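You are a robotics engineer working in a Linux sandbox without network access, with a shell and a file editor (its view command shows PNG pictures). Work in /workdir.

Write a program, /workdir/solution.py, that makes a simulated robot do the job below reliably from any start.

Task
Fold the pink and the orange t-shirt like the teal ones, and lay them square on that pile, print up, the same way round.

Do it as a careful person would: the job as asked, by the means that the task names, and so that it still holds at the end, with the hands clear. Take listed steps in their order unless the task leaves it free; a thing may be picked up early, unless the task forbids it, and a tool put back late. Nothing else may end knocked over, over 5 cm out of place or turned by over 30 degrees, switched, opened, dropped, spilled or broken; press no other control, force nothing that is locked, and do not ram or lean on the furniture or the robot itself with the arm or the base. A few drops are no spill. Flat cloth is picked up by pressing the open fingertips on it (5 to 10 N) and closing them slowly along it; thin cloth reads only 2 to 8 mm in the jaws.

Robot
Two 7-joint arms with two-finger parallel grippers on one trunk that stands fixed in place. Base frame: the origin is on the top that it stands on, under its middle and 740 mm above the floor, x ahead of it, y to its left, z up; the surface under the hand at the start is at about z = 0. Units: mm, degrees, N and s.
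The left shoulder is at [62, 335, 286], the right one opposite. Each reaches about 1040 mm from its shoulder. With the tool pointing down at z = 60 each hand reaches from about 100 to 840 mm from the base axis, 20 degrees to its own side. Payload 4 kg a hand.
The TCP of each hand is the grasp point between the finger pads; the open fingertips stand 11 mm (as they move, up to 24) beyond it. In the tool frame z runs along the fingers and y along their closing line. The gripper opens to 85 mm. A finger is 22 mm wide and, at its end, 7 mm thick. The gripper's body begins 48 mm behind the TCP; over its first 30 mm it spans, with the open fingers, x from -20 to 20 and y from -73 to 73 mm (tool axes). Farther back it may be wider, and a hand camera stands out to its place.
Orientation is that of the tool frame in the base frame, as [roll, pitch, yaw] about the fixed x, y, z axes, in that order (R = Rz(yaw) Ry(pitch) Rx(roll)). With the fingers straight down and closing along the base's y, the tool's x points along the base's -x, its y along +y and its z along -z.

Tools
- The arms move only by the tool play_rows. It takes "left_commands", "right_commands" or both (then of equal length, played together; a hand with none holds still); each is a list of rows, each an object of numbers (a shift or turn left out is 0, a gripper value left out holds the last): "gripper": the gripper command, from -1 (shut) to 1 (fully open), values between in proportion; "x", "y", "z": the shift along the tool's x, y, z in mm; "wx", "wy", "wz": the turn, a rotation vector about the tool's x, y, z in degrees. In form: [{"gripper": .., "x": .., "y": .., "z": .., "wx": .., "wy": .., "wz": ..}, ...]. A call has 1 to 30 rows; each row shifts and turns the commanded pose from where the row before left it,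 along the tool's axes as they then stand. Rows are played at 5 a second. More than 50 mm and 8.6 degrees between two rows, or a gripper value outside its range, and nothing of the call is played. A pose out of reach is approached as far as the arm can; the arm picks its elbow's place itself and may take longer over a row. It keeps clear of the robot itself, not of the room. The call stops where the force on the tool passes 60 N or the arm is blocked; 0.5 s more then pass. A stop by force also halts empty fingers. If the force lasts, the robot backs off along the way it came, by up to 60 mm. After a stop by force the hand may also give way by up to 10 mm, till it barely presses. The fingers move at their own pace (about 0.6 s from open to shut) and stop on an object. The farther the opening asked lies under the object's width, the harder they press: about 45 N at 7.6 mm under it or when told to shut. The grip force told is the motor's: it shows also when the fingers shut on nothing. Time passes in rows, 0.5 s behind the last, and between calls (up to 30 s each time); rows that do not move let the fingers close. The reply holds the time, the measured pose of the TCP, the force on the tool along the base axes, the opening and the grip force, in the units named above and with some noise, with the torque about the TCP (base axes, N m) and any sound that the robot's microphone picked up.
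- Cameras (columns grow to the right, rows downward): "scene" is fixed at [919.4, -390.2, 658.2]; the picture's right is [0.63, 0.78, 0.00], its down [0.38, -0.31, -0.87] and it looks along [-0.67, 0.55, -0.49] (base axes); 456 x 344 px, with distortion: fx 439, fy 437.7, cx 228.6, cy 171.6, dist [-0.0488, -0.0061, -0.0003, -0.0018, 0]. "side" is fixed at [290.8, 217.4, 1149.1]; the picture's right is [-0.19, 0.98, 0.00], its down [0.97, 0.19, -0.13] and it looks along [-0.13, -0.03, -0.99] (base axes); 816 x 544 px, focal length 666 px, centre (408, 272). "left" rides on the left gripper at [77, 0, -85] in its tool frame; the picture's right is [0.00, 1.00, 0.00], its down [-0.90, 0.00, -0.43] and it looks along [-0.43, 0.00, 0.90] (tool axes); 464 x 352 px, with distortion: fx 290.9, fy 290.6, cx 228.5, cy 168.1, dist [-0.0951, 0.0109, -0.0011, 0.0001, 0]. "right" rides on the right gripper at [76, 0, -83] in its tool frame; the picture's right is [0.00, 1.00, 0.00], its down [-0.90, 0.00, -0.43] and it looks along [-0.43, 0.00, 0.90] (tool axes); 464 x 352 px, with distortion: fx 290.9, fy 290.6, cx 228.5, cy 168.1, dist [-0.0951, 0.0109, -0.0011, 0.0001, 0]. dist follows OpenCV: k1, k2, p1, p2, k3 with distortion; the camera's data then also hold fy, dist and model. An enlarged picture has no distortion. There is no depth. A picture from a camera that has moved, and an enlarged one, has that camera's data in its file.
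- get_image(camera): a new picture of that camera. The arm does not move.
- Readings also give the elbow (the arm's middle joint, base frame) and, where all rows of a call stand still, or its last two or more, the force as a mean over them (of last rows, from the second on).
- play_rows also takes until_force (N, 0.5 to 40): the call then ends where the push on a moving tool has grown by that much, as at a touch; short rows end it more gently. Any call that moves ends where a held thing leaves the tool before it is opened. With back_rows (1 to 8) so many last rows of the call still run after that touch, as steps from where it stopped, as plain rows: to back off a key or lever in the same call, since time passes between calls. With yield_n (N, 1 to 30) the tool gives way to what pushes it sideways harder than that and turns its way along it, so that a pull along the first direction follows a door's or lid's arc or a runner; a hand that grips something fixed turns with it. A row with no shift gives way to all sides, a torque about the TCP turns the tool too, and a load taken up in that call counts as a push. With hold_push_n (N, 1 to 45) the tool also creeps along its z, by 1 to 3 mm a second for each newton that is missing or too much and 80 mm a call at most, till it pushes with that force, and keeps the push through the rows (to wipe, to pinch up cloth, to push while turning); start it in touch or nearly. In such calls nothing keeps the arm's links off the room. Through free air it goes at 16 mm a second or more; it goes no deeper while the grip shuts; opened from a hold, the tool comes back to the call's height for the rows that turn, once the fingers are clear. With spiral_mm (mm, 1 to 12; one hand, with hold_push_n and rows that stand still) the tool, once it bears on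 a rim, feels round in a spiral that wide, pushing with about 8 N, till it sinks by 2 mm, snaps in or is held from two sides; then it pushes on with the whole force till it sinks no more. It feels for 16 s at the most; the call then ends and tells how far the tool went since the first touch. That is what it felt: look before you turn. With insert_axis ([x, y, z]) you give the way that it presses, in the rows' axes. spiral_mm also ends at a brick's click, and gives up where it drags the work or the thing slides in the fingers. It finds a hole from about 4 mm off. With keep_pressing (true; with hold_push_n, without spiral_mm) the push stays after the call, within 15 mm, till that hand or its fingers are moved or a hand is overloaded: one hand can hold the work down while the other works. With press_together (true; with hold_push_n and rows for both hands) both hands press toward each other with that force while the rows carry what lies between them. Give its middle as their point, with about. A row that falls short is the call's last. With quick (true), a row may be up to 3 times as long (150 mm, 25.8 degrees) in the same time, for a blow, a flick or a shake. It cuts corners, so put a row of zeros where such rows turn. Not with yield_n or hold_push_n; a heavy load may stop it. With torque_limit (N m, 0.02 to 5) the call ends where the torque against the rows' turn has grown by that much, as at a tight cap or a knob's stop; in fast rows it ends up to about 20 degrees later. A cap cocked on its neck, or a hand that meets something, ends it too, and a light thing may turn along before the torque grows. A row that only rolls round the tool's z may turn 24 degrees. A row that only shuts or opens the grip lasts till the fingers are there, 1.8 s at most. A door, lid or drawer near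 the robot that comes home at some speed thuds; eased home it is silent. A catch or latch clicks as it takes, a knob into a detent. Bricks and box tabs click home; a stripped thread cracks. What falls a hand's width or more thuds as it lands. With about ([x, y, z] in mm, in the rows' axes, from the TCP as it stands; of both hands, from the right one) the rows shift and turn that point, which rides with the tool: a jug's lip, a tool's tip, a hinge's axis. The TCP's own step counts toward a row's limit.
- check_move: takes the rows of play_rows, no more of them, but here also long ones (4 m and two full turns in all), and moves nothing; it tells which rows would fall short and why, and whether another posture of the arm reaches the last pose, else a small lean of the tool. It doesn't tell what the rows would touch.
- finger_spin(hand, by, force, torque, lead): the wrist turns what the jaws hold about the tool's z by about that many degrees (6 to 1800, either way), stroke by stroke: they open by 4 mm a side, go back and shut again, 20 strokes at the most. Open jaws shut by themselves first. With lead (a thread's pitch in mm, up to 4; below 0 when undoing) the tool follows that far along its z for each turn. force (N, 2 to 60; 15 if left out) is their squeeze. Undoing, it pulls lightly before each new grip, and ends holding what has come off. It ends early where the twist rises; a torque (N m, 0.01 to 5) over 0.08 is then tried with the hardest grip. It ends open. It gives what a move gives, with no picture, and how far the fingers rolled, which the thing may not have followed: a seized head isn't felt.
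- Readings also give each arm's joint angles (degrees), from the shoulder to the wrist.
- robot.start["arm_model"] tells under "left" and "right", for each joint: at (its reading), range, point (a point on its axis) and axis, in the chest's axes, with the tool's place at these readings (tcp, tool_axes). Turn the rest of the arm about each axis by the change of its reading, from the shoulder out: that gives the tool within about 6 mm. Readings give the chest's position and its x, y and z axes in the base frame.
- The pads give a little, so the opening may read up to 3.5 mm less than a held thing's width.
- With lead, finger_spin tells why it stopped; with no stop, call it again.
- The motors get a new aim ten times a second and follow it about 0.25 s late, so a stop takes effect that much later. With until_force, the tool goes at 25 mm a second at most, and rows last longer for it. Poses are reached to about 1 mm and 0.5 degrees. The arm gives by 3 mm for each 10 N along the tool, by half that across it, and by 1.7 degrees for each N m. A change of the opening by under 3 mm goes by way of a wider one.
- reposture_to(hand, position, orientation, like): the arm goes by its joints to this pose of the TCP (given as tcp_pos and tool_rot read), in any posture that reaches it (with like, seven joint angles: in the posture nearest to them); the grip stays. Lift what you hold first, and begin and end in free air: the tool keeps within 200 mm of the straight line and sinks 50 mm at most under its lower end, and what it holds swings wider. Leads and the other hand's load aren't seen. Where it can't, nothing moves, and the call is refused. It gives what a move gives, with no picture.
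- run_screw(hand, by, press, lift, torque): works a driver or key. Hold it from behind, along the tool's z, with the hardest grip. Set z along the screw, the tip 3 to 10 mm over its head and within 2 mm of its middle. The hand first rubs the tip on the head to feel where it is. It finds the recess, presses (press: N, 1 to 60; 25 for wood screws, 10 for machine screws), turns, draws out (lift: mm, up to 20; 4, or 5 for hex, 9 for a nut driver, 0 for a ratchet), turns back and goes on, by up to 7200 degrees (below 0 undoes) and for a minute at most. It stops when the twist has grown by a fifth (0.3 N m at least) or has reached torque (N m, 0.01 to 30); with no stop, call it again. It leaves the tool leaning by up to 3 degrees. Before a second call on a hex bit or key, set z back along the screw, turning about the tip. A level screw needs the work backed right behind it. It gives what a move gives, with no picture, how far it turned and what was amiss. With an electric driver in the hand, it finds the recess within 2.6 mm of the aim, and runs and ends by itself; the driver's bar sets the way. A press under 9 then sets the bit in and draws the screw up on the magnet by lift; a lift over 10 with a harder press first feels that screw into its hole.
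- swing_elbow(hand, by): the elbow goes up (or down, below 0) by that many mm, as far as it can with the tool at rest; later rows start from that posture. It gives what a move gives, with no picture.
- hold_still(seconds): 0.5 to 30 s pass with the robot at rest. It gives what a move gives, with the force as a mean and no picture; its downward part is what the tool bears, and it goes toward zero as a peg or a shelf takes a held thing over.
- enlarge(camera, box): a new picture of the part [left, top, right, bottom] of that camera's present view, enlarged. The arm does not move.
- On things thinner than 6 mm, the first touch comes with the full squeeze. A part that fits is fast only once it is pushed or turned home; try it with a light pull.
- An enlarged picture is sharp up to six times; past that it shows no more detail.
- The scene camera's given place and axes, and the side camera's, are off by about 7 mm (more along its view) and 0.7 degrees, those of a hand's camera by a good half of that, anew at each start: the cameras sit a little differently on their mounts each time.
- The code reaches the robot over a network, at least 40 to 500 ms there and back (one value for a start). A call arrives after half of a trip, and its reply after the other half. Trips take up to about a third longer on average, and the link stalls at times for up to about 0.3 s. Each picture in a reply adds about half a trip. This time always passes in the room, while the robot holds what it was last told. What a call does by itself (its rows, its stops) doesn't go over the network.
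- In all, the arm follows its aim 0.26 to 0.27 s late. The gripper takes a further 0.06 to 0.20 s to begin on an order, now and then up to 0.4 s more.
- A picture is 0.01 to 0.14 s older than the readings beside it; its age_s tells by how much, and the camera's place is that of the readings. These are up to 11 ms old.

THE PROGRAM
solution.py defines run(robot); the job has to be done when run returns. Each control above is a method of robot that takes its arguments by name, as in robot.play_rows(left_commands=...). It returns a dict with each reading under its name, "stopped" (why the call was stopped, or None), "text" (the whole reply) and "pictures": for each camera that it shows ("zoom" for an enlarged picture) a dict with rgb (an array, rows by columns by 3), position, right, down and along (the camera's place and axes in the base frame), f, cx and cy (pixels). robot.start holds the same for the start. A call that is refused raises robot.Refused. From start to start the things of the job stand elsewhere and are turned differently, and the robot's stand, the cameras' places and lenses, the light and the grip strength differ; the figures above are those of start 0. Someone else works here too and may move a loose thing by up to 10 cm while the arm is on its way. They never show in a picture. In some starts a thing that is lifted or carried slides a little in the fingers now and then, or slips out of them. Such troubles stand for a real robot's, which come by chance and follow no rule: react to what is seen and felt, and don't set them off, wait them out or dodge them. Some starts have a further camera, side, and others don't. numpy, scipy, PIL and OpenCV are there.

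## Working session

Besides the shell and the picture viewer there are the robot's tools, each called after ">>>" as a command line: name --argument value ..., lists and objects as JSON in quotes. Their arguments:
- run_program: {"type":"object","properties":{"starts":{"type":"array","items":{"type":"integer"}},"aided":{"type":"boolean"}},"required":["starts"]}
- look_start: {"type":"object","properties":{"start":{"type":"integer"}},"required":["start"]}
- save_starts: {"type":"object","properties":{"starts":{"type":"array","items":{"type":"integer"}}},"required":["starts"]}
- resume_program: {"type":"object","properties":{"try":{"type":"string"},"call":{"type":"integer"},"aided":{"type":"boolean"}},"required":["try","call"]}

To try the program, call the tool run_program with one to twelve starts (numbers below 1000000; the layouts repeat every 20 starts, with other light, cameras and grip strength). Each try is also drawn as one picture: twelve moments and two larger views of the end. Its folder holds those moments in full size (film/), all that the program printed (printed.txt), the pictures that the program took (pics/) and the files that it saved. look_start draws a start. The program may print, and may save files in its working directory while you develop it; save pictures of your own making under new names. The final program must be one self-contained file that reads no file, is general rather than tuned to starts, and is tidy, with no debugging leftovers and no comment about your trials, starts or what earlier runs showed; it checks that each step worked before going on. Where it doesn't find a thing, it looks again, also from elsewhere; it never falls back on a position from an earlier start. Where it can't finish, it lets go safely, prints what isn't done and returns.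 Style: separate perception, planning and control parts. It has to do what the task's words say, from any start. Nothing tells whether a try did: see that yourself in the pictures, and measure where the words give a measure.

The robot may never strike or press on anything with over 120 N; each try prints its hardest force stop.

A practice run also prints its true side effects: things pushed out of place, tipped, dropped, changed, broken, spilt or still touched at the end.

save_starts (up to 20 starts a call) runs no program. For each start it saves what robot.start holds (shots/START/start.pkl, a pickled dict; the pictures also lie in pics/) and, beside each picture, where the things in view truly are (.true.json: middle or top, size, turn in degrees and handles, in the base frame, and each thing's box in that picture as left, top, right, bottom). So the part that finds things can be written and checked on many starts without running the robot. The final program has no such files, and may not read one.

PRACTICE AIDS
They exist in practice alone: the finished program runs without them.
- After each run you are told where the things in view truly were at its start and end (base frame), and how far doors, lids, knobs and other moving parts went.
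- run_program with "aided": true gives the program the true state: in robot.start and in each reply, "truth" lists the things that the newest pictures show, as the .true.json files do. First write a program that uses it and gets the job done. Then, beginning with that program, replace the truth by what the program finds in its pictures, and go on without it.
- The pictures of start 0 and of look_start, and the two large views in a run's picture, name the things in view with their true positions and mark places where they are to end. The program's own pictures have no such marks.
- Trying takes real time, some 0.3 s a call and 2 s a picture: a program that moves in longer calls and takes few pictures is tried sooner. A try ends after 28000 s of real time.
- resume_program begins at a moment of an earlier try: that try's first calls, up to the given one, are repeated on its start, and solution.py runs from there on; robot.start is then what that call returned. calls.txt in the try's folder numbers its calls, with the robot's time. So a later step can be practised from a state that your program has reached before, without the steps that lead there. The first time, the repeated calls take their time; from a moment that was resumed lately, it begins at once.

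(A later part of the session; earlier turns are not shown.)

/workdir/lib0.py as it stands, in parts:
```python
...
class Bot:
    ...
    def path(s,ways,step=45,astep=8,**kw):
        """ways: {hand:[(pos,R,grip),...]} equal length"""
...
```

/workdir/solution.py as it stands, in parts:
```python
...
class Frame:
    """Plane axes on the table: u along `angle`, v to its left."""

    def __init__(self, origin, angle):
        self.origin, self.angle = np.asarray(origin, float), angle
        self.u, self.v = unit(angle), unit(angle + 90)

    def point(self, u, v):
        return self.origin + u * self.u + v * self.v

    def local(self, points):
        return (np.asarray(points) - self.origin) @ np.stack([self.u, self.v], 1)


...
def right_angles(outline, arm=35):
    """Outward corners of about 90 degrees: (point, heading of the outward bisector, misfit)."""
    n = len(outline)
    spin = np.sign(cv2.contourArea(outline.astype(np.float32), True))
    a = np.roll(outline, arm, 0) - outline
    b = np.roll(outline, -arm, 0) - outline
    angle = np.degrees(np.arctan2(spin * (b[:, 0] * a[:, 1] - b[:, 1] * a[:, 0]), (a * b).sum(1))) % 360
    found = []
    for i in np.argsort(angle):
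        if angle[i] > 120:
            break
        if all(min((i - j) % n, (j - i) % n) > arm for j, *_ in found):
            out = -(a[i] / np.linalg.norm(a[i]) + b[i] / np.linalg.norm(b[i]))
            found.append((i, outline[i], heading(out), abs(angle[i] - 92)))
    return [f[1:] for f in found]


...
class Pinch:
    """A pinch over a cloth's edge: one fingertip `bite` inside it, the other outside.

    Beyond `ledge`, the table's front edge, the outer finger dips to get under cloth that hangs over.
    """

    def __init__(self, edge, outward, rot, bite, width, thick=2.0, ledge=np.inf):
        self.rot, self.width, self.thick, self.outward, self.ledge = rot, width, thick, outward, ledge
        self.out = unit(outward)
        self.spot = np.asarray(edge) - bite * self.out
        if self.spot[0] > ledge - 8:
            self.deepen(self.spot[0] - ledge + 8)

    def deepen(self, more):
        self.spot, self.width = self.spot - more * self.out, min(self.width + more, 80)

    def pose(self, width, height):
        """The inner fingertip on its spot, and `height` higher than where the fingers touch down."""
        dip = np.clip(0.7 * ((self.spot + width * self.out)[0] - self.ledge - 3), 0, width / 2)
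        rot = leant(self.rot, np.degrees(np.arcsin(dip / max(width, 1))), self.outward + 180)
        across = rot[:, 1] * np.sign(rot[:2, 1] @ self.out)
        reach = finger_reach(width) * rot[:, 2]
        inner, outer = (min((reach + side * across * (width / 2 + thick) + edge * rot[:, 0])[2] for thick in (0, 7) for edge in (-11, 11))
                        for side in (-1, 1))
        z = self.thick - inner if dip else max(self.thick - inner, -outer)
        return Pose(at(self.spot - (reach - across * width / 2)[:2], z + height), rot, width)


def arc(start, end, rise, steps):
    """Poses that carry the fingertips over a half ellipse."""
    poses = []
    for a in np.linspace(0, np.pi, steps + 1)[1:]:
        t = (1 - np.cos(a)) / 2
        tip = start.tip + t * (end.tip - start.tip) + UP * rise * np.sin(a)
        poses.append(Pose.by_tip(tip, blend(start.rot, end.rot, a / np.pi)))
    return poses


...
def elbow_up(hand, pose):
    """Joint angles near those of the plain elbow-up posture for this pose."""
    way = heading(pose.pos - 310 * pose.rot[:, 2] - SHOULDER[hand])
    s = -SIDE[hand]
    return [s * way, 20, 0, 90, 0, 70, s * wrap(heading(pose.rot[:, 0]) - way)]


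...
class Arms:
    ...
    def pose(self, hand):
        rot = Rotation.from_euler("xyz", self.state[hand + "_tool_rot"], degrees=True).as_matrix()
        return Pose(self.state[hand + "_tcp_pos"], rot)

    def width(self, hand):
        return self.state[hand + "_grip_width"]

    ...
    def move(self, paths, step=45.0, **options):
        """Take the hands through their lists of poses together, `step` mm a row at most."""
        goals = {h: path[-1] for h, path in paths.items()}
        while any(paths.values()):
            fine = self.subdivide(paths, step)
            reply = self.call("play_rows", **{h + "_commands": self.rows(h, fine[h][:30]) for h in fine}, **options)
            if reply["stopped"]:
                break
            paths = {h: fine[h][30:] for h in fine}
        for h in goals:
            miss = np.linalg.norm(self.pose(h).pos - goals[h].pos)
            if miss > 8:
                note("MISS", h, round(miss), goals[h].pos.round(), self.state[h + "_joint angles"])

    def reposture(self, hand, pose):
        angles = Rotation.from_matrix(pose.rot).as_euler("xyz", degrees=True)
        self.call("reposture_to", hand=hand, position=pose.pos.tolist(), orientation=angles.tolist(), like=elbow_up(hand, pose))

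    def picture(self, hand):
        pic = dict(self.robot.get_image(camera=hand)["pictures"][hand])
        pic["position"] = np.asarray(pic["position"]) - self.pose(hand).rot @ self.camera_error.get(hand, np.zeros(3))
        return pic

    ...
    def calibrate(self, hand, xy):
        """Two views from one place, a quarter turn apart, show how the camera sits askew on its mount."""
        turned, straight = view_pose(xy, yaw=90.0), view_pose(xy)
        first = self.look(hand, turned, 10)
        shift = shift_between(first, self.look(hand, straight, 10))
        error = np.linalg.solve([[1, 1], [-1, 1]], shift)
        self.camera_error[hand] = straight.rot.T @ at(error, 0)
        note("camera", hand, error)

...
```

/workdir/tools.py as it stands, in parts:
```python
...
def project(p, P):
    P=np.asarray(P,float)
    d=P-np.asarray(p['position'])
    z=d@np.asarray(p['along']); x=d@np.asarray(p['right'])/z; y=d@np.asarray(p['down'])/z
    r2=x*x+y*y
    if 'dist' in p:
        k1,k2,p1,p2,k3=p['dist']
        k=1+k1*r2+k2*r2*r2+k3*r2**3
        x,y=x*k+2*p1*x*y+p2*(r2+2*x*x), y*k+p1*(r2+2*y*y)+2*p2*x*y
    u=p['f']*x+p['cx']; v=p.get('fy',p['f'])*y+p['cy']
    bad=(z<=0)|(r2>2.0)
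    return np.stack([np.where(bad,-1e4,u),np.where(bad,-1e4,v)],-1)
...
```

View /workdir/v/m.png

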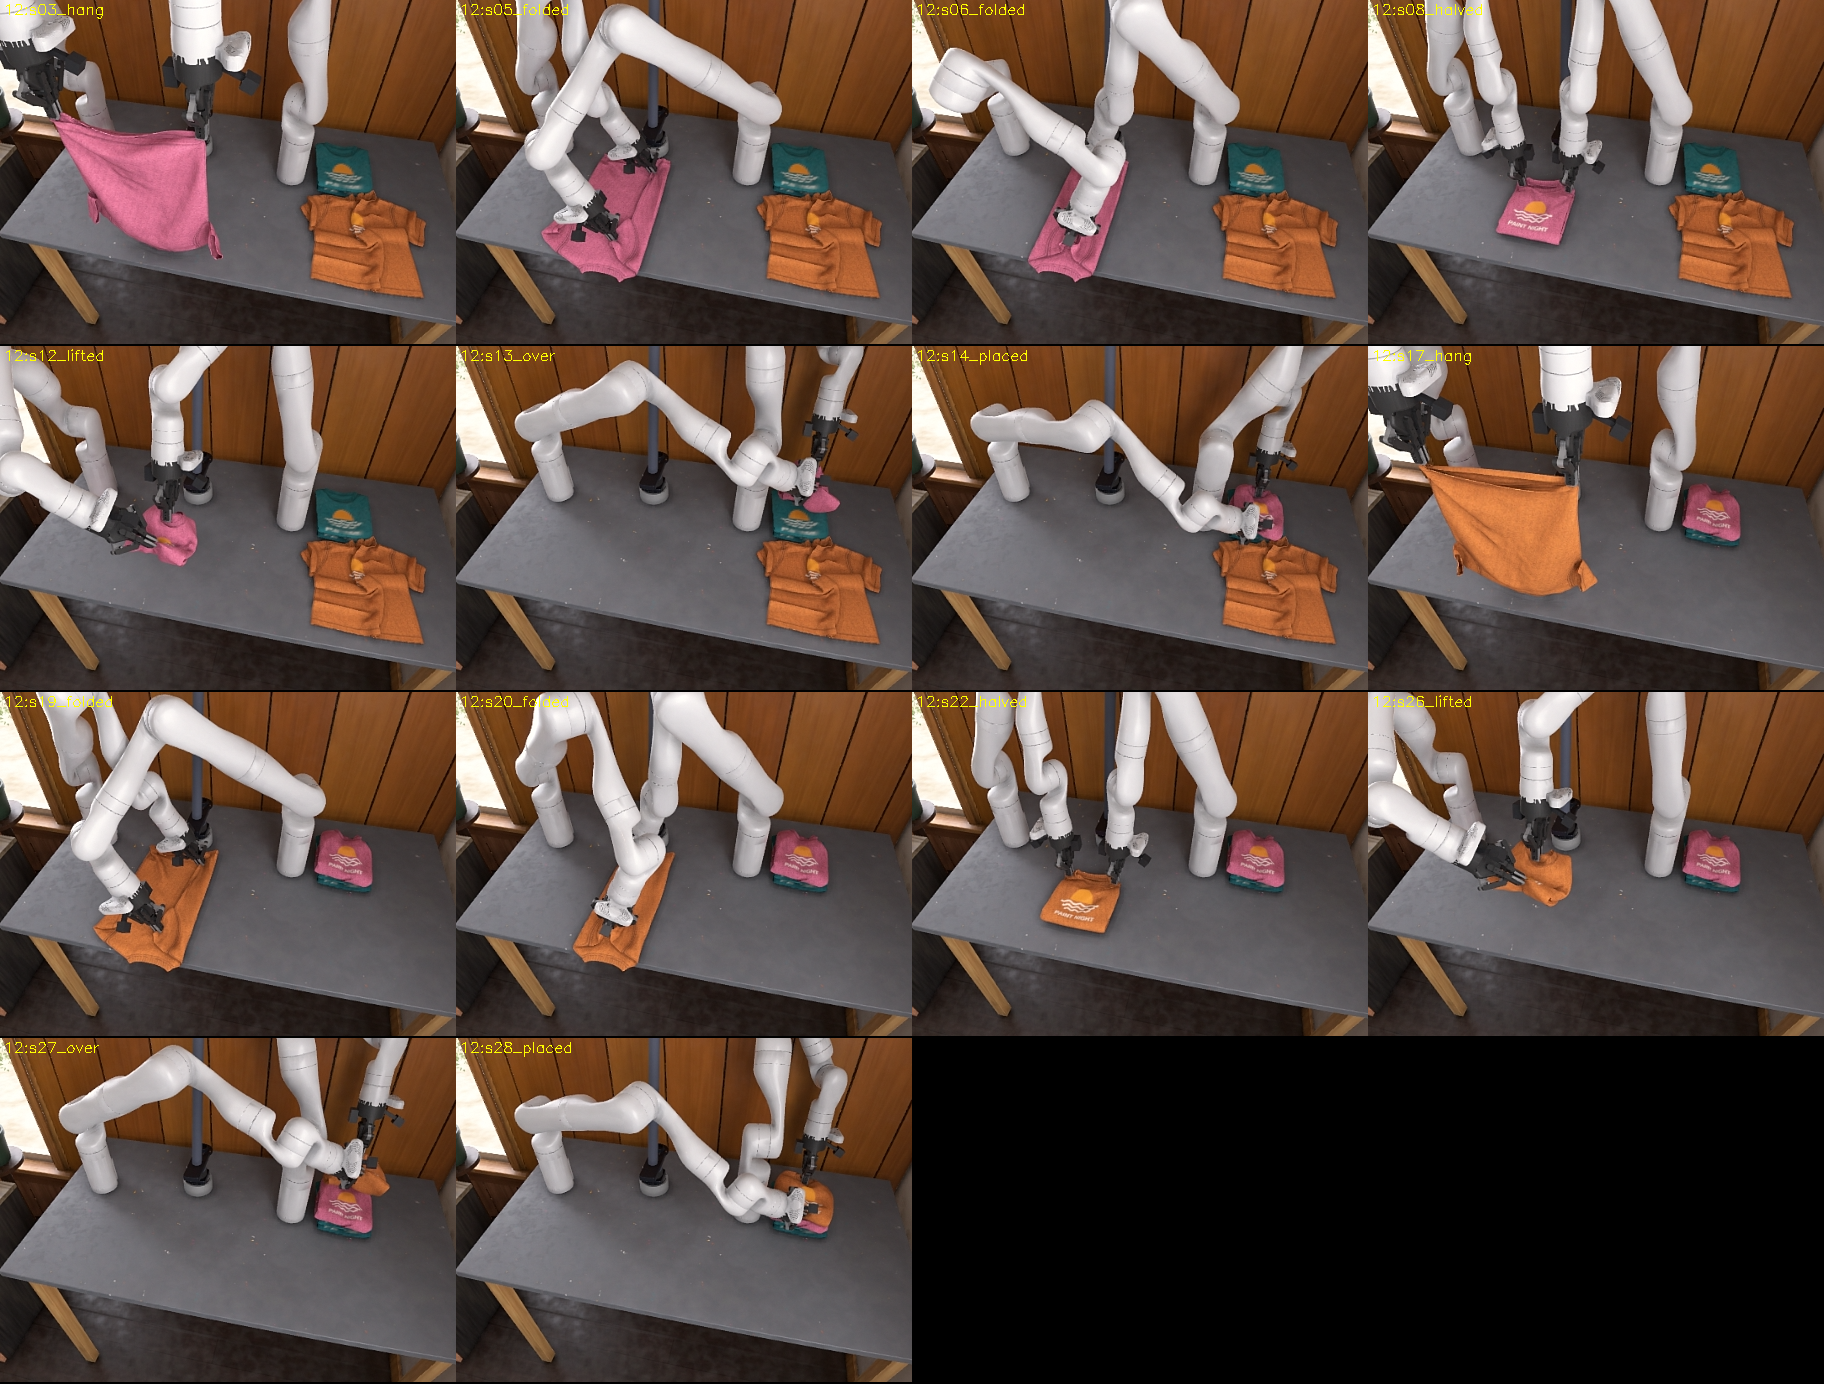

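```bash
cd /workdir && cp main.py main_v4.py && cat > main.py <<'E'
"""Fold the pink and the orange t-shirt like the teal ones and lay them on that pile.

Each shirt is lifted by its hem corners and drawn over the table's front edge, so that it lies flat with
its print down. Its sides are folded in, its collar half is folded over its hem half, and both hands
carry it to the pile. Lengths are in mm and angles in degrees, in the robot's base frame.
"""
import cv2
import numpy as np
from scipy.spatial.transform import Rotation

SHIRTS = ("pink", "orange")
HANDS = ("left", "right")
SIDE = {"left": 1, "right": -1}
SHOULDER = {"left": np.array([60.0, 330.0, 286.0]), "right": np.array([60.0, -330.0, 286.0])}
UP = np.array([0.0, 0.0, 1.0])
TIP = 24.0                              # from the TCP to the shut fingertips
CAMERA = np.array([77.0, 0.0, -85.0])   # a hand's camera in its tool frame
BENCH = np.array([270.0, 0.0])          # the free table between the arms, where the shirts are folded
LOOKOUTS = ((300.0, 560.0), (270.0, -180.0), (270.0, 200.0), (270.0, -450.0))
EMPTY = 1.4                             # jaws that read less hold no cloth
TRIES = 4
HALF_TRIM = 4
FOLD_LOOP = 9
PICK_THICK = 4
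PICK_BITE = 28
SLACK = 45
PEEK = True
TRIM_TURN = 0
STRETCH = 3
COMB = 25


class Trouble(Exception):
    """A step went wrong; the message says how."""


# ------------------------------------------------------------------ geometry
def unit(deg):
    return np.array([np.cos(np.radians(deg)), np.sin(np.radians(deg))])


def heading(v):
    return float(np.degrees(np.arctan2(v[1], v[0])))


def wrap(deg):
    return (deg + 180.0) % 360.0 - 180.0


def at(xy, z):
    return np.array([xy[0], xy[1], z], float)


def distance(a, b):
    return float(np.linalg.norm(np.subtract(a, b)))


def middle_of(outline):
    return (outline.min(0) + outline.max(0)) / 2


def leant(rot, lean, toward):
    """The orientation `rot`, leant so that the fingers point toward that heading."""
    axis = np.cross(-UP, at(unit(toward), 0))
    return Rotation.from_rotvec(axis * np.radians(lean)).as_matrix() @ rot


def tool(yaw, lean=0.0, toward=0.0):
    """Fingers down and the camera on the side `yaw`, then leant."""
    x = at(unit(yaw), 0)
    return leant(np.stack([x, np.cross(-UP, x), -UP], 1), lean, toward)


def blend(a, b, t):
    return a @ Rotation.from_rotvec(t * Rotation.from_matrix(a.T @ b).as_rotvec()).as_matrix()


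class Pose:
    """Place and orientation of a TCP, with the jaws' opening if that is to change."""

    def __init__(self, pos, rot, width=None):
        self.pos, self.rot, self.width = np.asarray(pos, float), rot, width

    @staticmethod
    def by_tip(tip, rot, width=None):
        return Pose(np.asarray(tip, float) - TIP * rot[:, 2], rot, width)

    @property
    def tip(self):
        return self.pos + TIP * self.rot[:, 2]

    def moved(self, shift, width=None):
        return Pose(self.pos + shift, self.rot, width)


class Frame:
    """Plane axes on the table: u along `angle`, v to its left."""

    def __init__(self, origin, angle):
        self.origin, self.angle = np.asarray(origin, float), angle
        self.u, self.v = unit(angle), unit(angle + 90)

    def point(self, u, v):
        return self.origin + u * self.u + v * self.v

    def local(self, points):
        return (np.asarray(points) - self.origin) @ np.stack([self.u, self.v], 1)


# ---------------------------------------------------------------- perception
def project(pic, points):
    """Columns and rows at which a picture shows these points."""
    d = points - pic["position"]
    depth = np.maximum(d @ np.asarray(pic["along"]), 1e-3)
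    x, y = d @ np.asarray(pic["right"]) / depth, d @ np.asarray(pic["down"]) / depth
    hidden = x * x + y * y > 2.0
    x, y = np.where(hidden, 0, x), np.where(hidden, 0, y)
    r2 = x * x + y * y
    k1, k2, p1, p2, k3 = pic.get("dist", np.zeros(5))
    k = 1 + r2 * (k1 + r2 * (k2 + r2 * k3))
    col = pic["cx"] + pic["f"] * (x * k + 2 * p1 * x * y + p2 * (r2 + 2 * x * x))
    row = pic["cy"] + pic.get("fy", pic["f"]) * (y * k + p1 * (r2 + 2 * y * y) + 2 * p2 * x * y)
    return np.where(hidden, -1e4, col).astype(np.float32), np.where(hidden, -1e4, row).astype(np.float32)


class TopView:
    """A picture redrawn on the level plane `z`, one pixel to the millimetre, its colours balanced on the grey table."""
    CORNER = np.array([-200.0, -560.0])
    SHAPE = (740, 1480)
    # middle hue, hue range, the two channels whose difference shows the colour, the least difference
    COLOURS = {"pink": (330, 38, 0, 1, 20), "orange": (26, 16, 0, 2, 36), "teal": (180, 35, 1, 0, 18)}
    LEAST_AREA = 15000

    def __init__(self, pic, z):
        self.pic, self.eye, self.z = pic, pic["position"], z
        grid = np.dstack([*np.indices(self.SHAPE), np.full(self.SHAPE, z)]) + at(self.CORNER, 0)
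        smooth = cv2.GaussianBlur(cv2.remap(pic["rgb"], *project(pic, grid), cv2.INTER_LINEAR).astype(np.float32), (0, 0), 1.2)
        _, sat, val = cv2.split(cv2.cvtColor(smooth, cv2.COLOR_RGB2HSV))
        table = (sat < 0.2) & (val > 60) & (grid[..., 0] < 450)
        grey = np.median(smooth[table], 0) if table.any() else np.ones(3, np.float32)
        self.rgb = smooth * (grey.mean() / grey)
        self.hue, _, self.val = cv2.split(cv2.cvtColor(self.rgb, cv2.COLOR_RGB2HSV))

    def pixel(self, xy):
        return np.clip(np.round(np.asarray(xy) - self.CORNER).astype(int), 0, np.array(self.SHAPE) - 1)

    def patch(self, xy, half):
        return cv2.getRectSubPix(self.rgb, (2 * half + 1,) * 2, tuple(map(float, self.pixel(xy)[::-1])))

    def mask(self, colour):
        hue, spread, high, low, least = self.COLOURS[colour]
        strength = (self.rgb[..., high] - self.rgb[..., low]) * (abs(wrap(self.hue - hue)) < spread)
        nearby = cv2.dilate(strength, np.ones((7, 7), np.uint8))
        mask = ((strength > least) & (strength > 0.4 * nearby)).astype(np.uint8)
        mask = cv2.morphologyEx(mask, cv2.MORPH_CLOSE, np.ones((3, 3), np.uint8))
        return cv2.morphologyEx(mask, cv2.MORPH_OPEN, np.ones((5, 5), np.uint8))

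    def shows(self, colour, points):
        """For each of these points, whether it has the colour."""
        return self.mask(colour)[tuple(self.pixel(points).T)] > 0

    def outline(self, colour):
        """The outline of the largest patch of that colour, or None if no patch is large enough for a shirt."""
        contours = cv2.findContours(self.mask(colour), cv2.RETR_EXTERNAL, cv2.CHAIN_APPROX_NONE)[0]
        largest = max(contours, key=cv2.contourArea, default=None)
        if largest is None or cv2.contourArea(largest) < self.LEAST_AREA:
            return None
        return largest[:, 0, ::-1] + self.CORNER

    def table_edge(self):
        """The x at which, ahead of the camera, the table gives way to the darker floor."""
        row, col = self.pixel(self.eye[:2])
        ahead = self.val[row:, max(col - 350, 0):col + 350]
        fall = np.median((ahead[:-4] - ahead[4:]) * (ahead[4:] > 8), 1)
        return self.eye[0] + (fall.argmax() + 2) * self.eye[2] / (self.eye[2] - self.z)


def shift_between(first, second, xy, half, search):
    """How far what lies about `xy` appears moved in the second view; no shift if the views don't match."""
    score = cv2.matchTemplate(second.patch(xy, half + search), first.patch(xy, half), cv2.TM_CCOEFF_NORMED)
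    return np.array(np.unravel_index(score.argmax(), score.shape)) - search if score.max() > 0.6 else np.zeros(2)


def height_at(first, second, xy):
    """The height of the surface about `xy`, from its parallax between two views from the same height."""
    base = (second.eye - first.eye)[:2]
    parallax = shift_between(first, second, xy, 55, 30) @ base / (base @ base)
    return first.eye[2] - (first.eye[2] - first.z) / (1 - parallax)


def right_angles(outline, arm=35):
    """Outward corners of about 90 degrees: (point, heading of the outward bisector, misfit)."""
    n = len(outline)
    spin = np.sign(cv2.contourArea(outline.astype(np.float32), True))
    a, b = np.roll(outline, arm, 0) - outline, np.roll(outline, -arm, 0) - outline
    angle = np.degrees(np.arctan2(spin * (b[:, 0] * a[:, 1] - b[:, 1] * a[:, 0]), (a * b).sum(1))) % 360
    found = []
    for i in np.argsort(angle):
        if angle[i] <= 120 and all(min((i - j) % n, (j - i) % n) > arm for j in found):
            found.append(i)
    return [(outline[i], heading(-unit(heading(a[i])) - unit(heading(b[i]))), abs(angle[i] - 92)) for i in found]


def find_hem(outline):
    """The hem's two corners, each as (point, heading out of the hem), the one farther left first."""
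    corners, fits = right_angles(outline), []
    for p, out_p, misfit_p in corners:
        for q, out_q, misfit_q in corners:
            frame = Frame((p + q) / 2, heading(p - q) - 90)
            span, depth = distance(p, q), frame.local(outline)[:, 0]
            skew = abs(wrap(out_p - 45 - frame.angle)) + abs(wrap(out_q + 45 - frame.angle))
            if 200 < span < 360 and depth.max() < 60 and depth.min() < -200 and skew < 70:
                cost = skew + 0.5 * (misfit_p + misfit_q) + depth.max() + 0.3 * abs(span - 320)
                fits.append((cost, [(p, out_p - 45), (q, out_q + 45)]))
    if not fits:
        raise Trouble("its hem corners can't be made out")
    return sorted(min(fits, key=lambda fit: fit[0])[1], key=lambda corner: -corner[0][1])


class Shape:
    """A spread shirt's outline in axes along its straight sides: u from the hem, v from the middle line.

    The sides count as straight up to the share `straight` of the length.
    """

    def __init__(self, outline, straight=0.43):
        self.frame = Frame([0, 0], 0)
        for _ in range(3):
            self.points = self.frame.local(outline)
            near, far = np.percentile(self.points[:, 0], [8, 100])
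            us = near + (far - near) * np.linspace(0.11, straight, 30)
            lefts, rights = np.array([(self.side(u, 1), self.side(u, -1)) for u in us]).T
            slope, offset = np.polyfit(us, (lefts + rights) / 2, 1)
            self.frame = Frame(self.frame.point(near, offset + slope * near), self.frame.angle + heading((1, slope)))
        self.points = self.frame.local(outline)
        self.length, self.width, self.widest = self.points[:, 0].max(), np.median(lefts - rights), max(lefts - rights)

    def _outermost(self, axis, sign, across):
        off = abs(self.points[:, 1 - axis] - across)
        return sign * (sign * self.points[off <= off.min() + 4, axis]).max()

    def side(self, u, sign):
        """The v of the left (1) or right (-1) edge at u."""
        return self._outermost(1, sign, u)

    def far_end(self, v):
        return self._outermost(0, 1, v)


class Pack:
    """The rectangle of a folded shirt; u runs from its collar to its fold, toward which the print lies."""

    def __init__(self, view, colour, outline):
        angle = (cv2.minAreaRect(outline.astype(np.float32))[2] + 45) % 90 - 45
        axes = Frame([0, 0], angle)
        local = axes.local(outline)
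        centre = axes.point(*middle_of(local))
        grid = np.mgrid[-0.4:0.4:41j, -0.35:0.35:31j].reshape(2, -1).T * np.ptp(local, axis=0)
        printed = grid[~view.shows(colour, centre + grid @ [axes.u, axes.v])]
        self.print_up = len(printed) > 0.02 * len(grid)
        if self.print_up:
            angle += 90 * round(heading(printed.mean(0)) / 90)
        self.frame = Frame(centre, angle)
        self.points = self.frame.local(outline)
        self.length, self.width = np.ptp(self.points, axis=0)

    def collar_end(self):
        """The u of the open end on the middle line."""
        off = abs(self.points[:, 1])
        return self.points[off <= off.min() + 11, 0].min()

    def fold_end(self):
        off = abs(self.points[:, 1])
        return self.points[off <= off.min() + 11, 0].max()


# ------------------------------------------------------------------ planning
class Pinch:
    """A pinch over a cloth's edge: one fingertip `bite` inside it, the other outside.

    The inner finger bears on cloth that is `thick`. Beyond `ledge`, the table's front edge, the outer
    finger dips to get under cloth that hangs over.
    """

    def __init__(self, edge, outward, rot, bite, width, thick=2.0, ledge=np.inf):
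        self.rot, self.width, self.thick, self.outward, self.ledge = rot, min(width, 80), thick, outward, ledge
        self.edge, self.out = np.asarray(edge), unit(outward)
        self.spot = self.edge - bite * self.out
        self.deepen(max(self.spot[0] - ledge + 8, 0))

    def deepen(self, more):
        self.spot, self.width = self.spot - more * self.out, min(self.width + more, 80)

    def pose(self, height, width=None):
        """The inner fingertip over its spot, `height` higher than where the fingers touch down."""
        width = self.width if width is None else width
        dip = np.clip(0.7 * ((self.spot + width * self.out)[0] - self.ledge - 3), 0, width / 2)
        rot = leant(self.rot, np.degrees(np.arcsin(dip / max(width, 1))), self.outward + 180)
        across = rot[:, 1] * np.sign(rot[:2, 1] @ self.out)
        # The fingers swing on links 57 mm long, so they reach less far when open.
        reach = (TIP - 57.0 + np.sqrt(57.0 ** 2 - (width / 2 - 5.5) ** 2)) * rot[:, 2]
        inner, outer = (min((reach + side * across * (width / 2 + back) + edge * rot[:, 0])[2]
                            for back in (0, 7) for edge in (-11, 11)) for side in (-1, 1))
        z = self.thick - inner if dip else max(self.thick - inner, -outer)
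        return Pose(at(self.spot - (reach - across * width / 2)[:2], z + height), rot, width)

    def finds_edge(self, view, colour):
        """Whether the view shows the cloth's edge where this pinch expects it."""
        steps = np.arange(12, 30, 3)[:, None] * self.out
        return view.shows(colour, self.edge - steps).mean() > 0.25 and view.shows(colour, self.edge + steps).mean() < 0.5


def rest_pose(hand):
    return Pose([370, 330 * SIDE[hand], 330], tool(0), 85)


def view_pose(xy, z=560.0, yaw=0.0, lean=20.0):
    """The hand's camera above `xy`, looking nearly straight down."""
    rot = tool(yaw, lean, yaw)
    return Pose(at(xy, z) - rot @ CAMERA, rot, 85)


def elbow_up(hand, pose):
    """Joint angles near those of the plain elbow-up posture for this pose."""
    way = heading(pose.pos - 310 * pose.rot[:, 2] - SHOULDER[hand])
    s = -SIDE[hand]
    return [s * way, 20, 0, 90, 0, 70, s * wrap(heading(pose.rot[:, 0]) - way)]


def arc(start, end, rise, steps):
    """Poses that carry the fingertips over a half ellipse."""
    poses = []
    for a in np.linspace(0, np.pi, steps + 1)[1:]:
        tip = start.tip + (1 - np.cos(a)) / 2 * (end.tip - start.tip) + UP * rise * np.sin(a)
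        poses.append(Pose.by_tip(tip, blend(start.rot, end.rot, a / np.pi)))
    return poses


def hem_pinches(hem):
    """A pinch across the hem at each of its corners; a hand far from its shoulder leans to reach."""
    pinches = {}
    for hand, (corner, out) in zip(HANDS, hem):
        axis = (out + 90) % 180 - 90
        lean = np.clip((distance(corner, SHOULDER[hand][:2]) - 660) / 6, 0, 38)
        yaw = 78 if lean else np.clip(axis + 90, 70, 100)
        pinches[hand] = Pinch(corner - 14 * SIDE[hand] * unit(axis + 90), yaw - 90 + out - axis, tool(yaw, lean, yaw), 24, 38)
    return pinches


def hang_paths(start, half=148):
    """Lift the hem until the shirt hangs free before the robot, its print toward it."""
    y = np.mean([pose.tip[1] for pose in start.values()])
    return {h: [start[h].moved(90 * UP),
                Pose.by_tip([380, 0.72 * y + s * (half - 8), 300], blend(start[h].rot, tool(90), 0.4)),
                Pose.by_tip([400, 0.4 * y + s * half, 430], blend(start[h].rot, tool(90), 0.7)),
                Pose.by_tip([420, s * half, 430], tool(90))] for h, s in SIDE.items()}


def lay_paths(ledge, half=148):
    """Let the shirt down before the table and draw it in over the edge, which smooths it."""
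    return {h: [Pose.by_tip([ledge + 58, s * half, 356], tool(90)),
                Pose.by_tip([ledge + 28, s * half, 176], tool(90)),
                Pose.by_tip([250, s * half, 40], tool(90 - 8 * s, 10, 180)),
                Pose.by_tip([84, s * half, 12], tool(90 - 15 * s, 25, s * 150))] for h, s in SIDE.items()}


def side_pinches(shape, own, other):
    """On the side of the hand `own`: that hand takes the sleeve, the other reaches across to the hem."""
    f, s = shape.frame, SIDE[own]
    return {hand: Pinch(f.point(u, shape.side(u, s)), f.angle + 90 * s, tool(f.angle, lean, f.angle + 180), 28, 44, thick)
            for hand, u, lean, thick in ((own, shape.length - 110, 0, 5), (other, 55, 10, 2))}


def side_path(shape, pinch, start, line, height):
    """Carry a pinched side over the fold line at v = `line`."""
    f, s = shape.frame, np.sign(f_v := shape.frame.local(pinch.spot)[1])
    u = f.local(pinch.spot)[0]
    flap = s * (f_v - line) + FOLD_LOOP
    end = Pose.by_tip(at(f.point(u, f_v - 2 * s * flap), height), leant(pinch.rot, 22, pinch.outward))
    return arc(start, end, 0.75 * flap + 5, 9)


def shoulder_pinches(strip, ledge):
    f, pinches = strip.frame, {}
    for h, s in SIDE.items():
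        v = strip.side(strip.length - 70, s) - s * 20
        rot = leant(tool(f.angle + 90 * s, 6, f.angle + 180), 6, f.angle - 90 * s)
        pinches[h] = Pinch(f.point(strip.far_end(v), v), f.angle, rot, 28, 46, 5, ledge)
    return pinches


def halving_paths(strip, pinches):
    """Draw the strip out to where the arms have room, then carry its shoulders over onto its hem."""
    f, paths = strip.frame, {}
    pull = max(190 - f.origin[0], 0)
    for h, s in SIDE.items():
        u, v = f.local(pinches[h].spot)
        end_u = pull + strip.length - u + HALF_TRIM
        start = Pose.by_tip(at(f.point(u + pull, v), 35), pinches[h].rot)
        end = Pose.by_tip(at(f.point(end_u, v), 22), leant(tool(f.angle + 84 * s, 5, f.angle), 5, f.angle - 90 * s))
        paths[h] = [start] + arc(start, end, 0.4 * (u + pull - end_u), 16)
    return paths


def carry_rots(angle, lean=0.0, reach_round=0.0):
    """Orientations of the left hand at a pack's collar and of the right, which leans far over, at its fold."""
    return {"left": tool(angle + 90, 10 + lean, angle),
            "right": leant(tool(angle + 90, 37, angle + 90), 10 + lean + reach_round, angle + 180)}


def pack_pinches(pack, strip_length):
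    """A pinch in the middle of each end; that at the open end goes deep enough for both collar and hem."""
    f, rots = pack.frame, carry_rots(pack.frame.angle)
    collar, fold = pack.collar_end(), pack.fold_end()
    uneven = np.clip(2 * (fold - collar) - (strip_length - 16), 4, 32)
    return {"left": Pinch(f.point(collar, 0), f.angle + 180, rots["left"], PICK_BITE + uneven, PICK_BITE + 20 + uneven, PICK_THICK),
            "right": Pinch(f.point(fold, 0), f.angle, rots["right"], 32, 52, 8)}


def carry_paths(stations, lean=6.0):
    """Both hands' paths through stations of (middle between the hands, heading, their distance, height)."""
    paths = {h: [] for h in HANDS}
    for middle, angle, span, z in stations:
        beside_base = middle[1] > 400 and middle[0] < 200
        rots = carry_rots(angle, lean, 6 + beside_base * np.clip(0.35 * (560 - middle[1]), 0, 25))
        for h, s in SIDE.items():
            paths[h].append(Pose.by_tip(at(middle - s * span / 2 * unit(angle), z), rots[h]))
    return paths


class Carry:
    """The way of a pinched pack round the left arm's base and down onto the pile, sagging between the hands."""

    def __init__(self, pack, pinches, target, height):
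        f = pack.frame
        span = distance(pinches["left"].spot, pinches["right"].spot)
        middle = (pinches["left"].spot + pinches["right"].spot) / 2
        goal, angle = target.point(*f.local(middle)), target.angle + TRIM_TURN
        near = span - SLACK
        sag = np.sqrt(span ** 2 - near ** 2) / 2
        top = height + sag + 95
        self.lift = carry_paths([(middle + 20 * f.u, f.angle, near, sag + 45), (middle + [50, 20], f.angle - 5, near, top)], 5)
        self.travel = carry_paths([(np.array(xy), way, near, top) for xy, way in (
            ((430, 170), -40), ((430, 400), -60), ((330, 570), -50), (target.point(150, 35), angle - 25), (goal, angle))])
        self.lower = carry_paths([(goal, angle, near, height + sag + 25), (goal, angle, (span + near) / 2, height + 0.7 * sag + 12),
                                  (goal, angle, span + STRETCH, height + 14)], 5)
        self.leave = [Pose([330, 330, 220 + height], tool(70, 35, 90)), Pose([400, 50, 280], tool(40, 10, 90)), rest_pose("right")]


def release_path(pose, width=26.0):
    """Open on the spot and draw the fingers out along their length."""
    out = pose.moved(-45 * pose.rot[:, 2], width)
    return [pose.moved(0.2 * k * UP, width) for k in (1, 2, 3)] + [out, out.moved(50 * UP)]


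def stroke_path(pose, outward, length, upright=0.0):
    """Open, and draw the inner finger outward over the pinched lip so that it lies down."""
    out = at(unit(outward), 0)
    end = Pose.by_tip(pose.tip + (14 + length) * out + 3 * UP, leant(pose.rot, upright, outward), 28)
    return [pose.moved(3 * out, 14), pose.moved(9 * out, 28), pose.moved(14 * out, 28),
            end, end.moved(40 * UP), end.moved(90 * UP - 10 * out)]


# ------------------------------------------------------------------- control
class Arms:
    """Moves both arms, and raises Trouble where one is stopped or falls short."""

    def __init__(self, robot):
        self.robot, self.state = robot, dict(robot.start)
        self.camera_error = {h: np.zeros(3) for h in HANDS}

    def call(self, name, **args):
        try:
            reply = getattr(self.robot, name)(**args)
        except self.robot.Refused as refusal:
            raise Trouble(f"{name} was refused: {refusal}") from None
        self.state.update(reply)
        if reply.get("stopped"):
            raise Trouble(reply["stopped"])
        return reply

    def pose(self, hand):
        rot = Rotation.from_euler("xyz", self.state[hand + "_tool_rot"], degrees=True).as_matrix()
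        return Pose(self.state[hand + "_tcp_pos"], rot)

    def width(self, hand):
        return self.state[hand + "_grip_width"]

    def rows(self, hand, poses):
        rows, last = [], self.pose(hand)
        for pose in poses:
            shift = last.rot.T @ (pose.pos - last.pos)
            turn = Rotation.from_matrix(last.rot.T @ pose.rot).as_rotvec(degrees=True)
            row = dict(zip(("x", "y", "z", "wx", "wy", "wz"), map(float, (*shift, *turn))))
            if pose.width is not None:
                row["gripper"] = float(np.clip(pose.width / 42.5 - 1, -1, 1))
            rows.append(row)
            last = pose
        return rows

    def subdivide(self, paths, step):
        last, fine = {h: self.pose(h) for h in paths}, {h: [] for h in paths}
        for poses in zip(*paths.values()):
            goal = dict(zip(paths, poses))
            turn = max(np.degrees(Rotation.from_matrix(last[h].rot.T @ goal[h].rot).magnitude()) for h in paths)
            shift = max(distance(goal[h].pos, last[h].pos) for h in paths)
            count = int(np.ceil(max(1, shift / step, turn / 8.0) - 0.05))
            for h in paths:
                fine[h] += [Pose(last[h].pos + t * (goal[h].pos - last[h].pos), blend(last[h].rot, goal[h].rot, t), goal[h].width)
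                            for t in np.arange(1, count + 1) / count]
            last = goal
        return fine

    def move(self, paths, step=45.0):
        """Take the hands through their equally long lists of poses together, `step` mm a row at most."""
        while any(paths.values()):
            fine = self.subdivide(paths, step)
            self.call("play_rows", **{h + "_commands": self.rows(h, fine[h][:30]) for h in fine})
            for h in fine:
                if distance(self.pose(h).pos, fine[h][:30][-1].pos) > 30:
                    raise Trouble(f"the {h} hand can't reach its place")
            paths = {h: fine[h][30:] for h in fine}

    def reposture(self, hand, pose):
        """Go to a pose in free air and into the plain elbow-up posture, or at least to that pose."""
        angles = Rotation.from_matrix(pose.rot).as_euler("xyz", degrees=True)
        try:
            self.call("reposture_to", hand=hand, position=pose.pos.tolist(), orientation=angles.tolist(), like=elbow_up(hand, pose))
        except Trouble:
            self.move({hand: [pose]})

    def travel(self, goals):
        """Take empty hands to poses in free air, by another posture where the present one won't do."""
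        try:
            self.move({h: [pose] for h, pose in goals.items()})
        except Trouble:
            for h, pose in goals.items():
                self.reposture(h, pose)
            self.move({h: [pose] for h, pose in goals.items()})

    def home(self):
        for h in HANDS:
            self.reposture(h, rest_pose(h))

    def view(self, hand, z):
        pic = dict(self.call("get_image", camera=hand)["pictures"][hand])
        pic["position"] = np.asarray(pic["position"]) - self.pose(hand).rot @ self.camera_error[hand]
        return TopView(pic, z)

    def calibrate(self, hand, xy):
        """Two views from one place, a quarter turn apart, show how the camera sits askew on its mount."""
        views = []
        for yaw in (90.0, 0.0):
            self.travel({hand: view_pose(xy, yaw=yaw)})
            views.append(self.view(hand, 10))
        error = np.linalg.solve([[1, 1], [-1, 1]], shift_between(*views, xy, 110, 25))
        self.camera_error[hand] = view_pose(xy).rot.T @ at(error, 0)
        return views[1]

    def close_on(self, pinches):
        """Press the open fingertips on the cloth and close them along it, the inner one staying on its spot."""
        self.move({h: [p.pose(25)] for h, p in pinches.items()})
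        self.move({h: [p.pose(8), p.pose(3)] for h, p in pinches.items()}, step=10)
        self.call("play_rows", **{h + "_commands": [{"z": 0.0}] * 2 for h in pinches}, hold_push_n=7)
        paths = {}
        for h, p in pinches.items():
            off = self.pose(h).pos - p.pose(0).pos
            paths[h] = [p.pose(-1, width).moved(off, width) for width in np.linspace(p.width, 0, 9)[1:]]
        self.move(paths)

    def pinch(self, pinches):
        """Pinch, and again deeper with a hand that stays empty."""
        for _ in range(3):
            self.close_on(pinches)
            pinches = {h: p for h, p in pinches.items() if self.width(h) < EMPTY}
            if not pinches:
                return
            self.move({h: [self.pose(h).moved(3 * UP, 12), self.pose(h).moved(20 * UP, 20)] for h in pinches})
            for p in pinches.values():
                p.deepen(9)
        raise Trouble("the fingers caught no cloth")

    def check_held(self):
        for h in HANDS:
            if self.width(h) < EMPTY / 2:
                raise Trouble(f"it slipped from the {h} hand")

    def release(self):
        self.move({h: release_path(self.pose(h)) for h in HANDS}, step=20)

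    def let_go(self):
        """Set down on the table what the hands hold, open them and take them out of the way."""
        def set_down():
            held = [h for h in HANDS if self.width(h) < 12]
            tips = {h: self.pose(h).tip for h in held}
            back = max([0] + [tip[0] - 380 for tip in tips.values() if tip[2] > 100])
            self.move({h: [self.pose(h).moved([-back, 0, min(100 - tips[h][2], 0)])] for h in held}, step=30)

        def rise():
            self.move({h: [self.pose(h).moved(max(220 - self.pose(h).pos[2], 0) * UP)] for h in HANDS})

        for stage in (set_down, self.release, rise, self.home):
            try:
                stage()
            except Trouble as trouble:
                print(f"While letting go: {trouble}.")


# ------------------------------------------------------------------- the job
class Sighting:
    def __init__(self, view, colour, outline):
        self.view, self.colour, self.outline = view, colour, outline

    def pack(self):
        return Pack(self.view, self.colour, self.outline)


class Job:
    """The steps of the job, each checked by a look before the next begins."""

    def __init__(self, robot):
        self.arms = Arms(robot)
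        self.places = {}        # where each colour was last seen
        self.doubted = []       # pinch spots at which a close look didn't show the expected edge
        self.ledge = None       # x of the table's front edge
        self.model = None       # the top teal shirt
        self.top = None         # the pile's top shirt and its colour
        self.top_colour = "teal"
        self.target = None      # where a shirt lies square on the pile
        self.height = 40.0

    def prepare(self):
        self.arms.home()
        for hand, xy in zip(HANDS, LOOKOUTS):
            view = self.arms.calibrate(hand, xy)
            self.arms.travel({hand: rest_pose(hand)})
            for colour in (*SHIRTS, "teal"):
                outline = view.outline(colour)
                if outline is not None:
                    self.places.setdefault(colour, middle_of(outline))
        self.ledge = view.table_edge()
        self.model = self.top = self.look_at_pile("teal")
        self.target = self.model.frame

    # Looking

    def look_from(self, xy, z, hand=None):
        hand = hand or ("left" if xy[1] > 100 else "right")
        s = SIDE[hand]
        self.arms.travel({h: Pose([330, s * max(150, s * xy[1]), 330], tool(0), 85) if h == hand else rest_pose(h) for h in HANDS})
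        self.arms.travel({hand: view_pose((np.clip(xy[0], 270, 330), xy[1]))})
        return self.arms.view(hand, z)

    def find(self, colour, z=5, hand=None):
        """Look for a shirt where it was last seen, then from elsewhere, and at last from right above it."""
        for xy in ([self.places[colour]] if colour in self.places else []) + list(LOOKOUTS):
            view = self.look_from(xy, z, hand)
            outline, hand = view.outline(colour), None
            if outline is not None and abs(middle_of(outline)[1] - xy[1]) > 90:
                view = self.look_from(middle_of(outline), z)
                outline = view.outline(colour)
            if outline is not None:
                self.places[colour] = middle_of(outline)
                return Sighting(view, colour, outline)
        raise Trouble(f"the {colour} shirt is nowhere to be seen")

    def look_at_pile(self, colour):
        """Measure the pile's height and the rectangle of its top shirt."""
        for _ in range(3):
            if colour not in self.places:
                self.find(colour, self.height)
            xy = self.places.pop(colour)
            self.arms.reposture("left", view_pose(xy + [170, 0], 440, lean=12))
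            views = []
            for ahead in (170, 50):
                self.arms.travel({"left": view_pose(xy + [ahead, 0], 440, lean=12)})
                views.append(self.arms.view("left", self.height))
            self.arms.reposture("left", rest_pose("left"))
            outline = views[1].outline(colour)
            if outline is not None:
                self.places[colour] = middle_of(outline)
                if distance(middle_of(outline), xy) < 60:
                    self.height = height_at(*views, middle_of(outline) + [25, 0])
                    view = TopView(views[1].pic, self.height - 8)
                    return Pack(view, colour, view.outline(colour))
        raise Trouble("the pile can't be made out")

    # Handling

    def grasp(self, colour, pinches, hover=80):
        """Go over the pinches' spots, see that the shirt still lies as it did, and pinch."""
        self.arms.move({h: [p.pose(hover)] for h, p in pinches.items()})
        for h, p in pinches.items():
            if all(distance(p.spot, spot) > 12 for spot in self.doubted) and not p.finds_edge(self.arms.view(h, 8), colour):
                self.doubted.append(p.spot)
                raise Trouble("it doesn't lie where it did")
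        self.arms.pinch(pinches)

    def spread(self, seen):
        arms = self.arms
        pinches = hem_pinches(find_hem(seen.outline))
        arms.travel({h: p.pose(180) for h, p in pinches.items()})
        self.grasp(seen.colour, pinches)
        arms.move(hang_paths({h: arms.pose(h) for h in HANDS}), step=38)
        self.places[seen.colour] = BENCH
        arms.check_held()
        arms.move(lay_paths(self.ledge), step=38)
        arms.release()
        arms.travel({h: Pose([260, 200 * s, 220], tool(60)) for h, s in SIDE.items()})

    def fold_side(self, seen, own, width, height):
        """Fold in the side next to the hand `own`, so that the shirt is left `width` wide."""
        arms, shape, s = self.arms, Shape(seen.outline), SIDE[own]
        other = HANDS[own == "left"]
        pinches = side_pinches(shape, own, other)
        ready = {own: Pose([400, s * 210, 200], tool(0)), other: Pose([210, -s * 70, 200], tool(0))}
        arms.travel({h: Pose([330, 170 * SIDE[h], 260], tool(0)) for h in HANDS})
        arms.travel(ready)
        self.grasp(seen.colour, pinches)
        line = s * (width - shape.width / 2)
        arms.move({h: side_path(shape, p, arms.pose(h), line, height if h == own else 12) for h, p in pinches.items()})
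        arms.release()
        arms.travel(ready)

    def fold_in_half(self, seen):
        arms, strip = self.arms, Shape(seen.outline, 0.75)
        pinches = shoulder_pinches(strip, self.ledge)
        arms.travel({h: Pose([400, s * 170, 200], tool(60 * s)) for h, s in SIDE.items()})
        self.grasp(seen.colour, pinches)
        arms.move(halving_paths(strip, pinches), step=30)
        arms.move({h: stroke_path(arms.pose(h), strip.frame.angle + 180, 15) for h in HANDS}, step=14)
        arms.travel({h: Pose([300, s * 180, 220], tool(40 * s)) for h, s in SIDE.items()})

    def peek(self, colour, pinch):
        down = self.arms.pose("left")
        self.arms.move({"left": [down.moved(at(-10 * pinch.out, 35)), down.moved(at(-45 * pinch.out, 85))]}, step=22)
        return self.arms.view("left", 3)

    def carry(self, seen, strip_length):
        arms, pack = self.arms, seen.pack()
        arms.home()
        self.follow_pile()
        pinches = pack_pinches(pack, strip_length)
        arms.travel({"left": Pose([230, 80, 220], tool(80)), "right": Pose([430, -150, 220], tool(80, 25, 100))})
        self.grasp(seen.colour, pinches)
        if PEEK:
            self.peek(seen.colour, pinches["left"])
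        way = Carry(pack, pinches, self.target, self.height)
        arms.move(way.lift, step=22)
        arms.check_held()
        arms.move(way.travel, step=35)
        self.places[seen.colour] = self.target.origin
        arms.move(way.lower, step=14)
        arms.move({"left": stroke_path(arms.pose("left"), self.target.angle + 180, COMB, 12),
                   "right": stroke_path(arms.pose("right"), self.target.angle, COMB)}, step=14)
        arms.move({"right": way.leave})

    def follow_pile(self):
        """Look at the pile anew, and let the target go along if it has been moved."""
        before, now = self.top.frame, self.look_at_pile(self.top_colour)
        if distance(before.origin, now.frame.origin) > 8:
            self.target = Frame(now.frame.point(*before.local(self.target.origin)), self.target.angle + now.frame.angle - before.angle)
        self.top = now

    # Checking

    def until(self, state, is_done, step, seen, z=5, hand=None):
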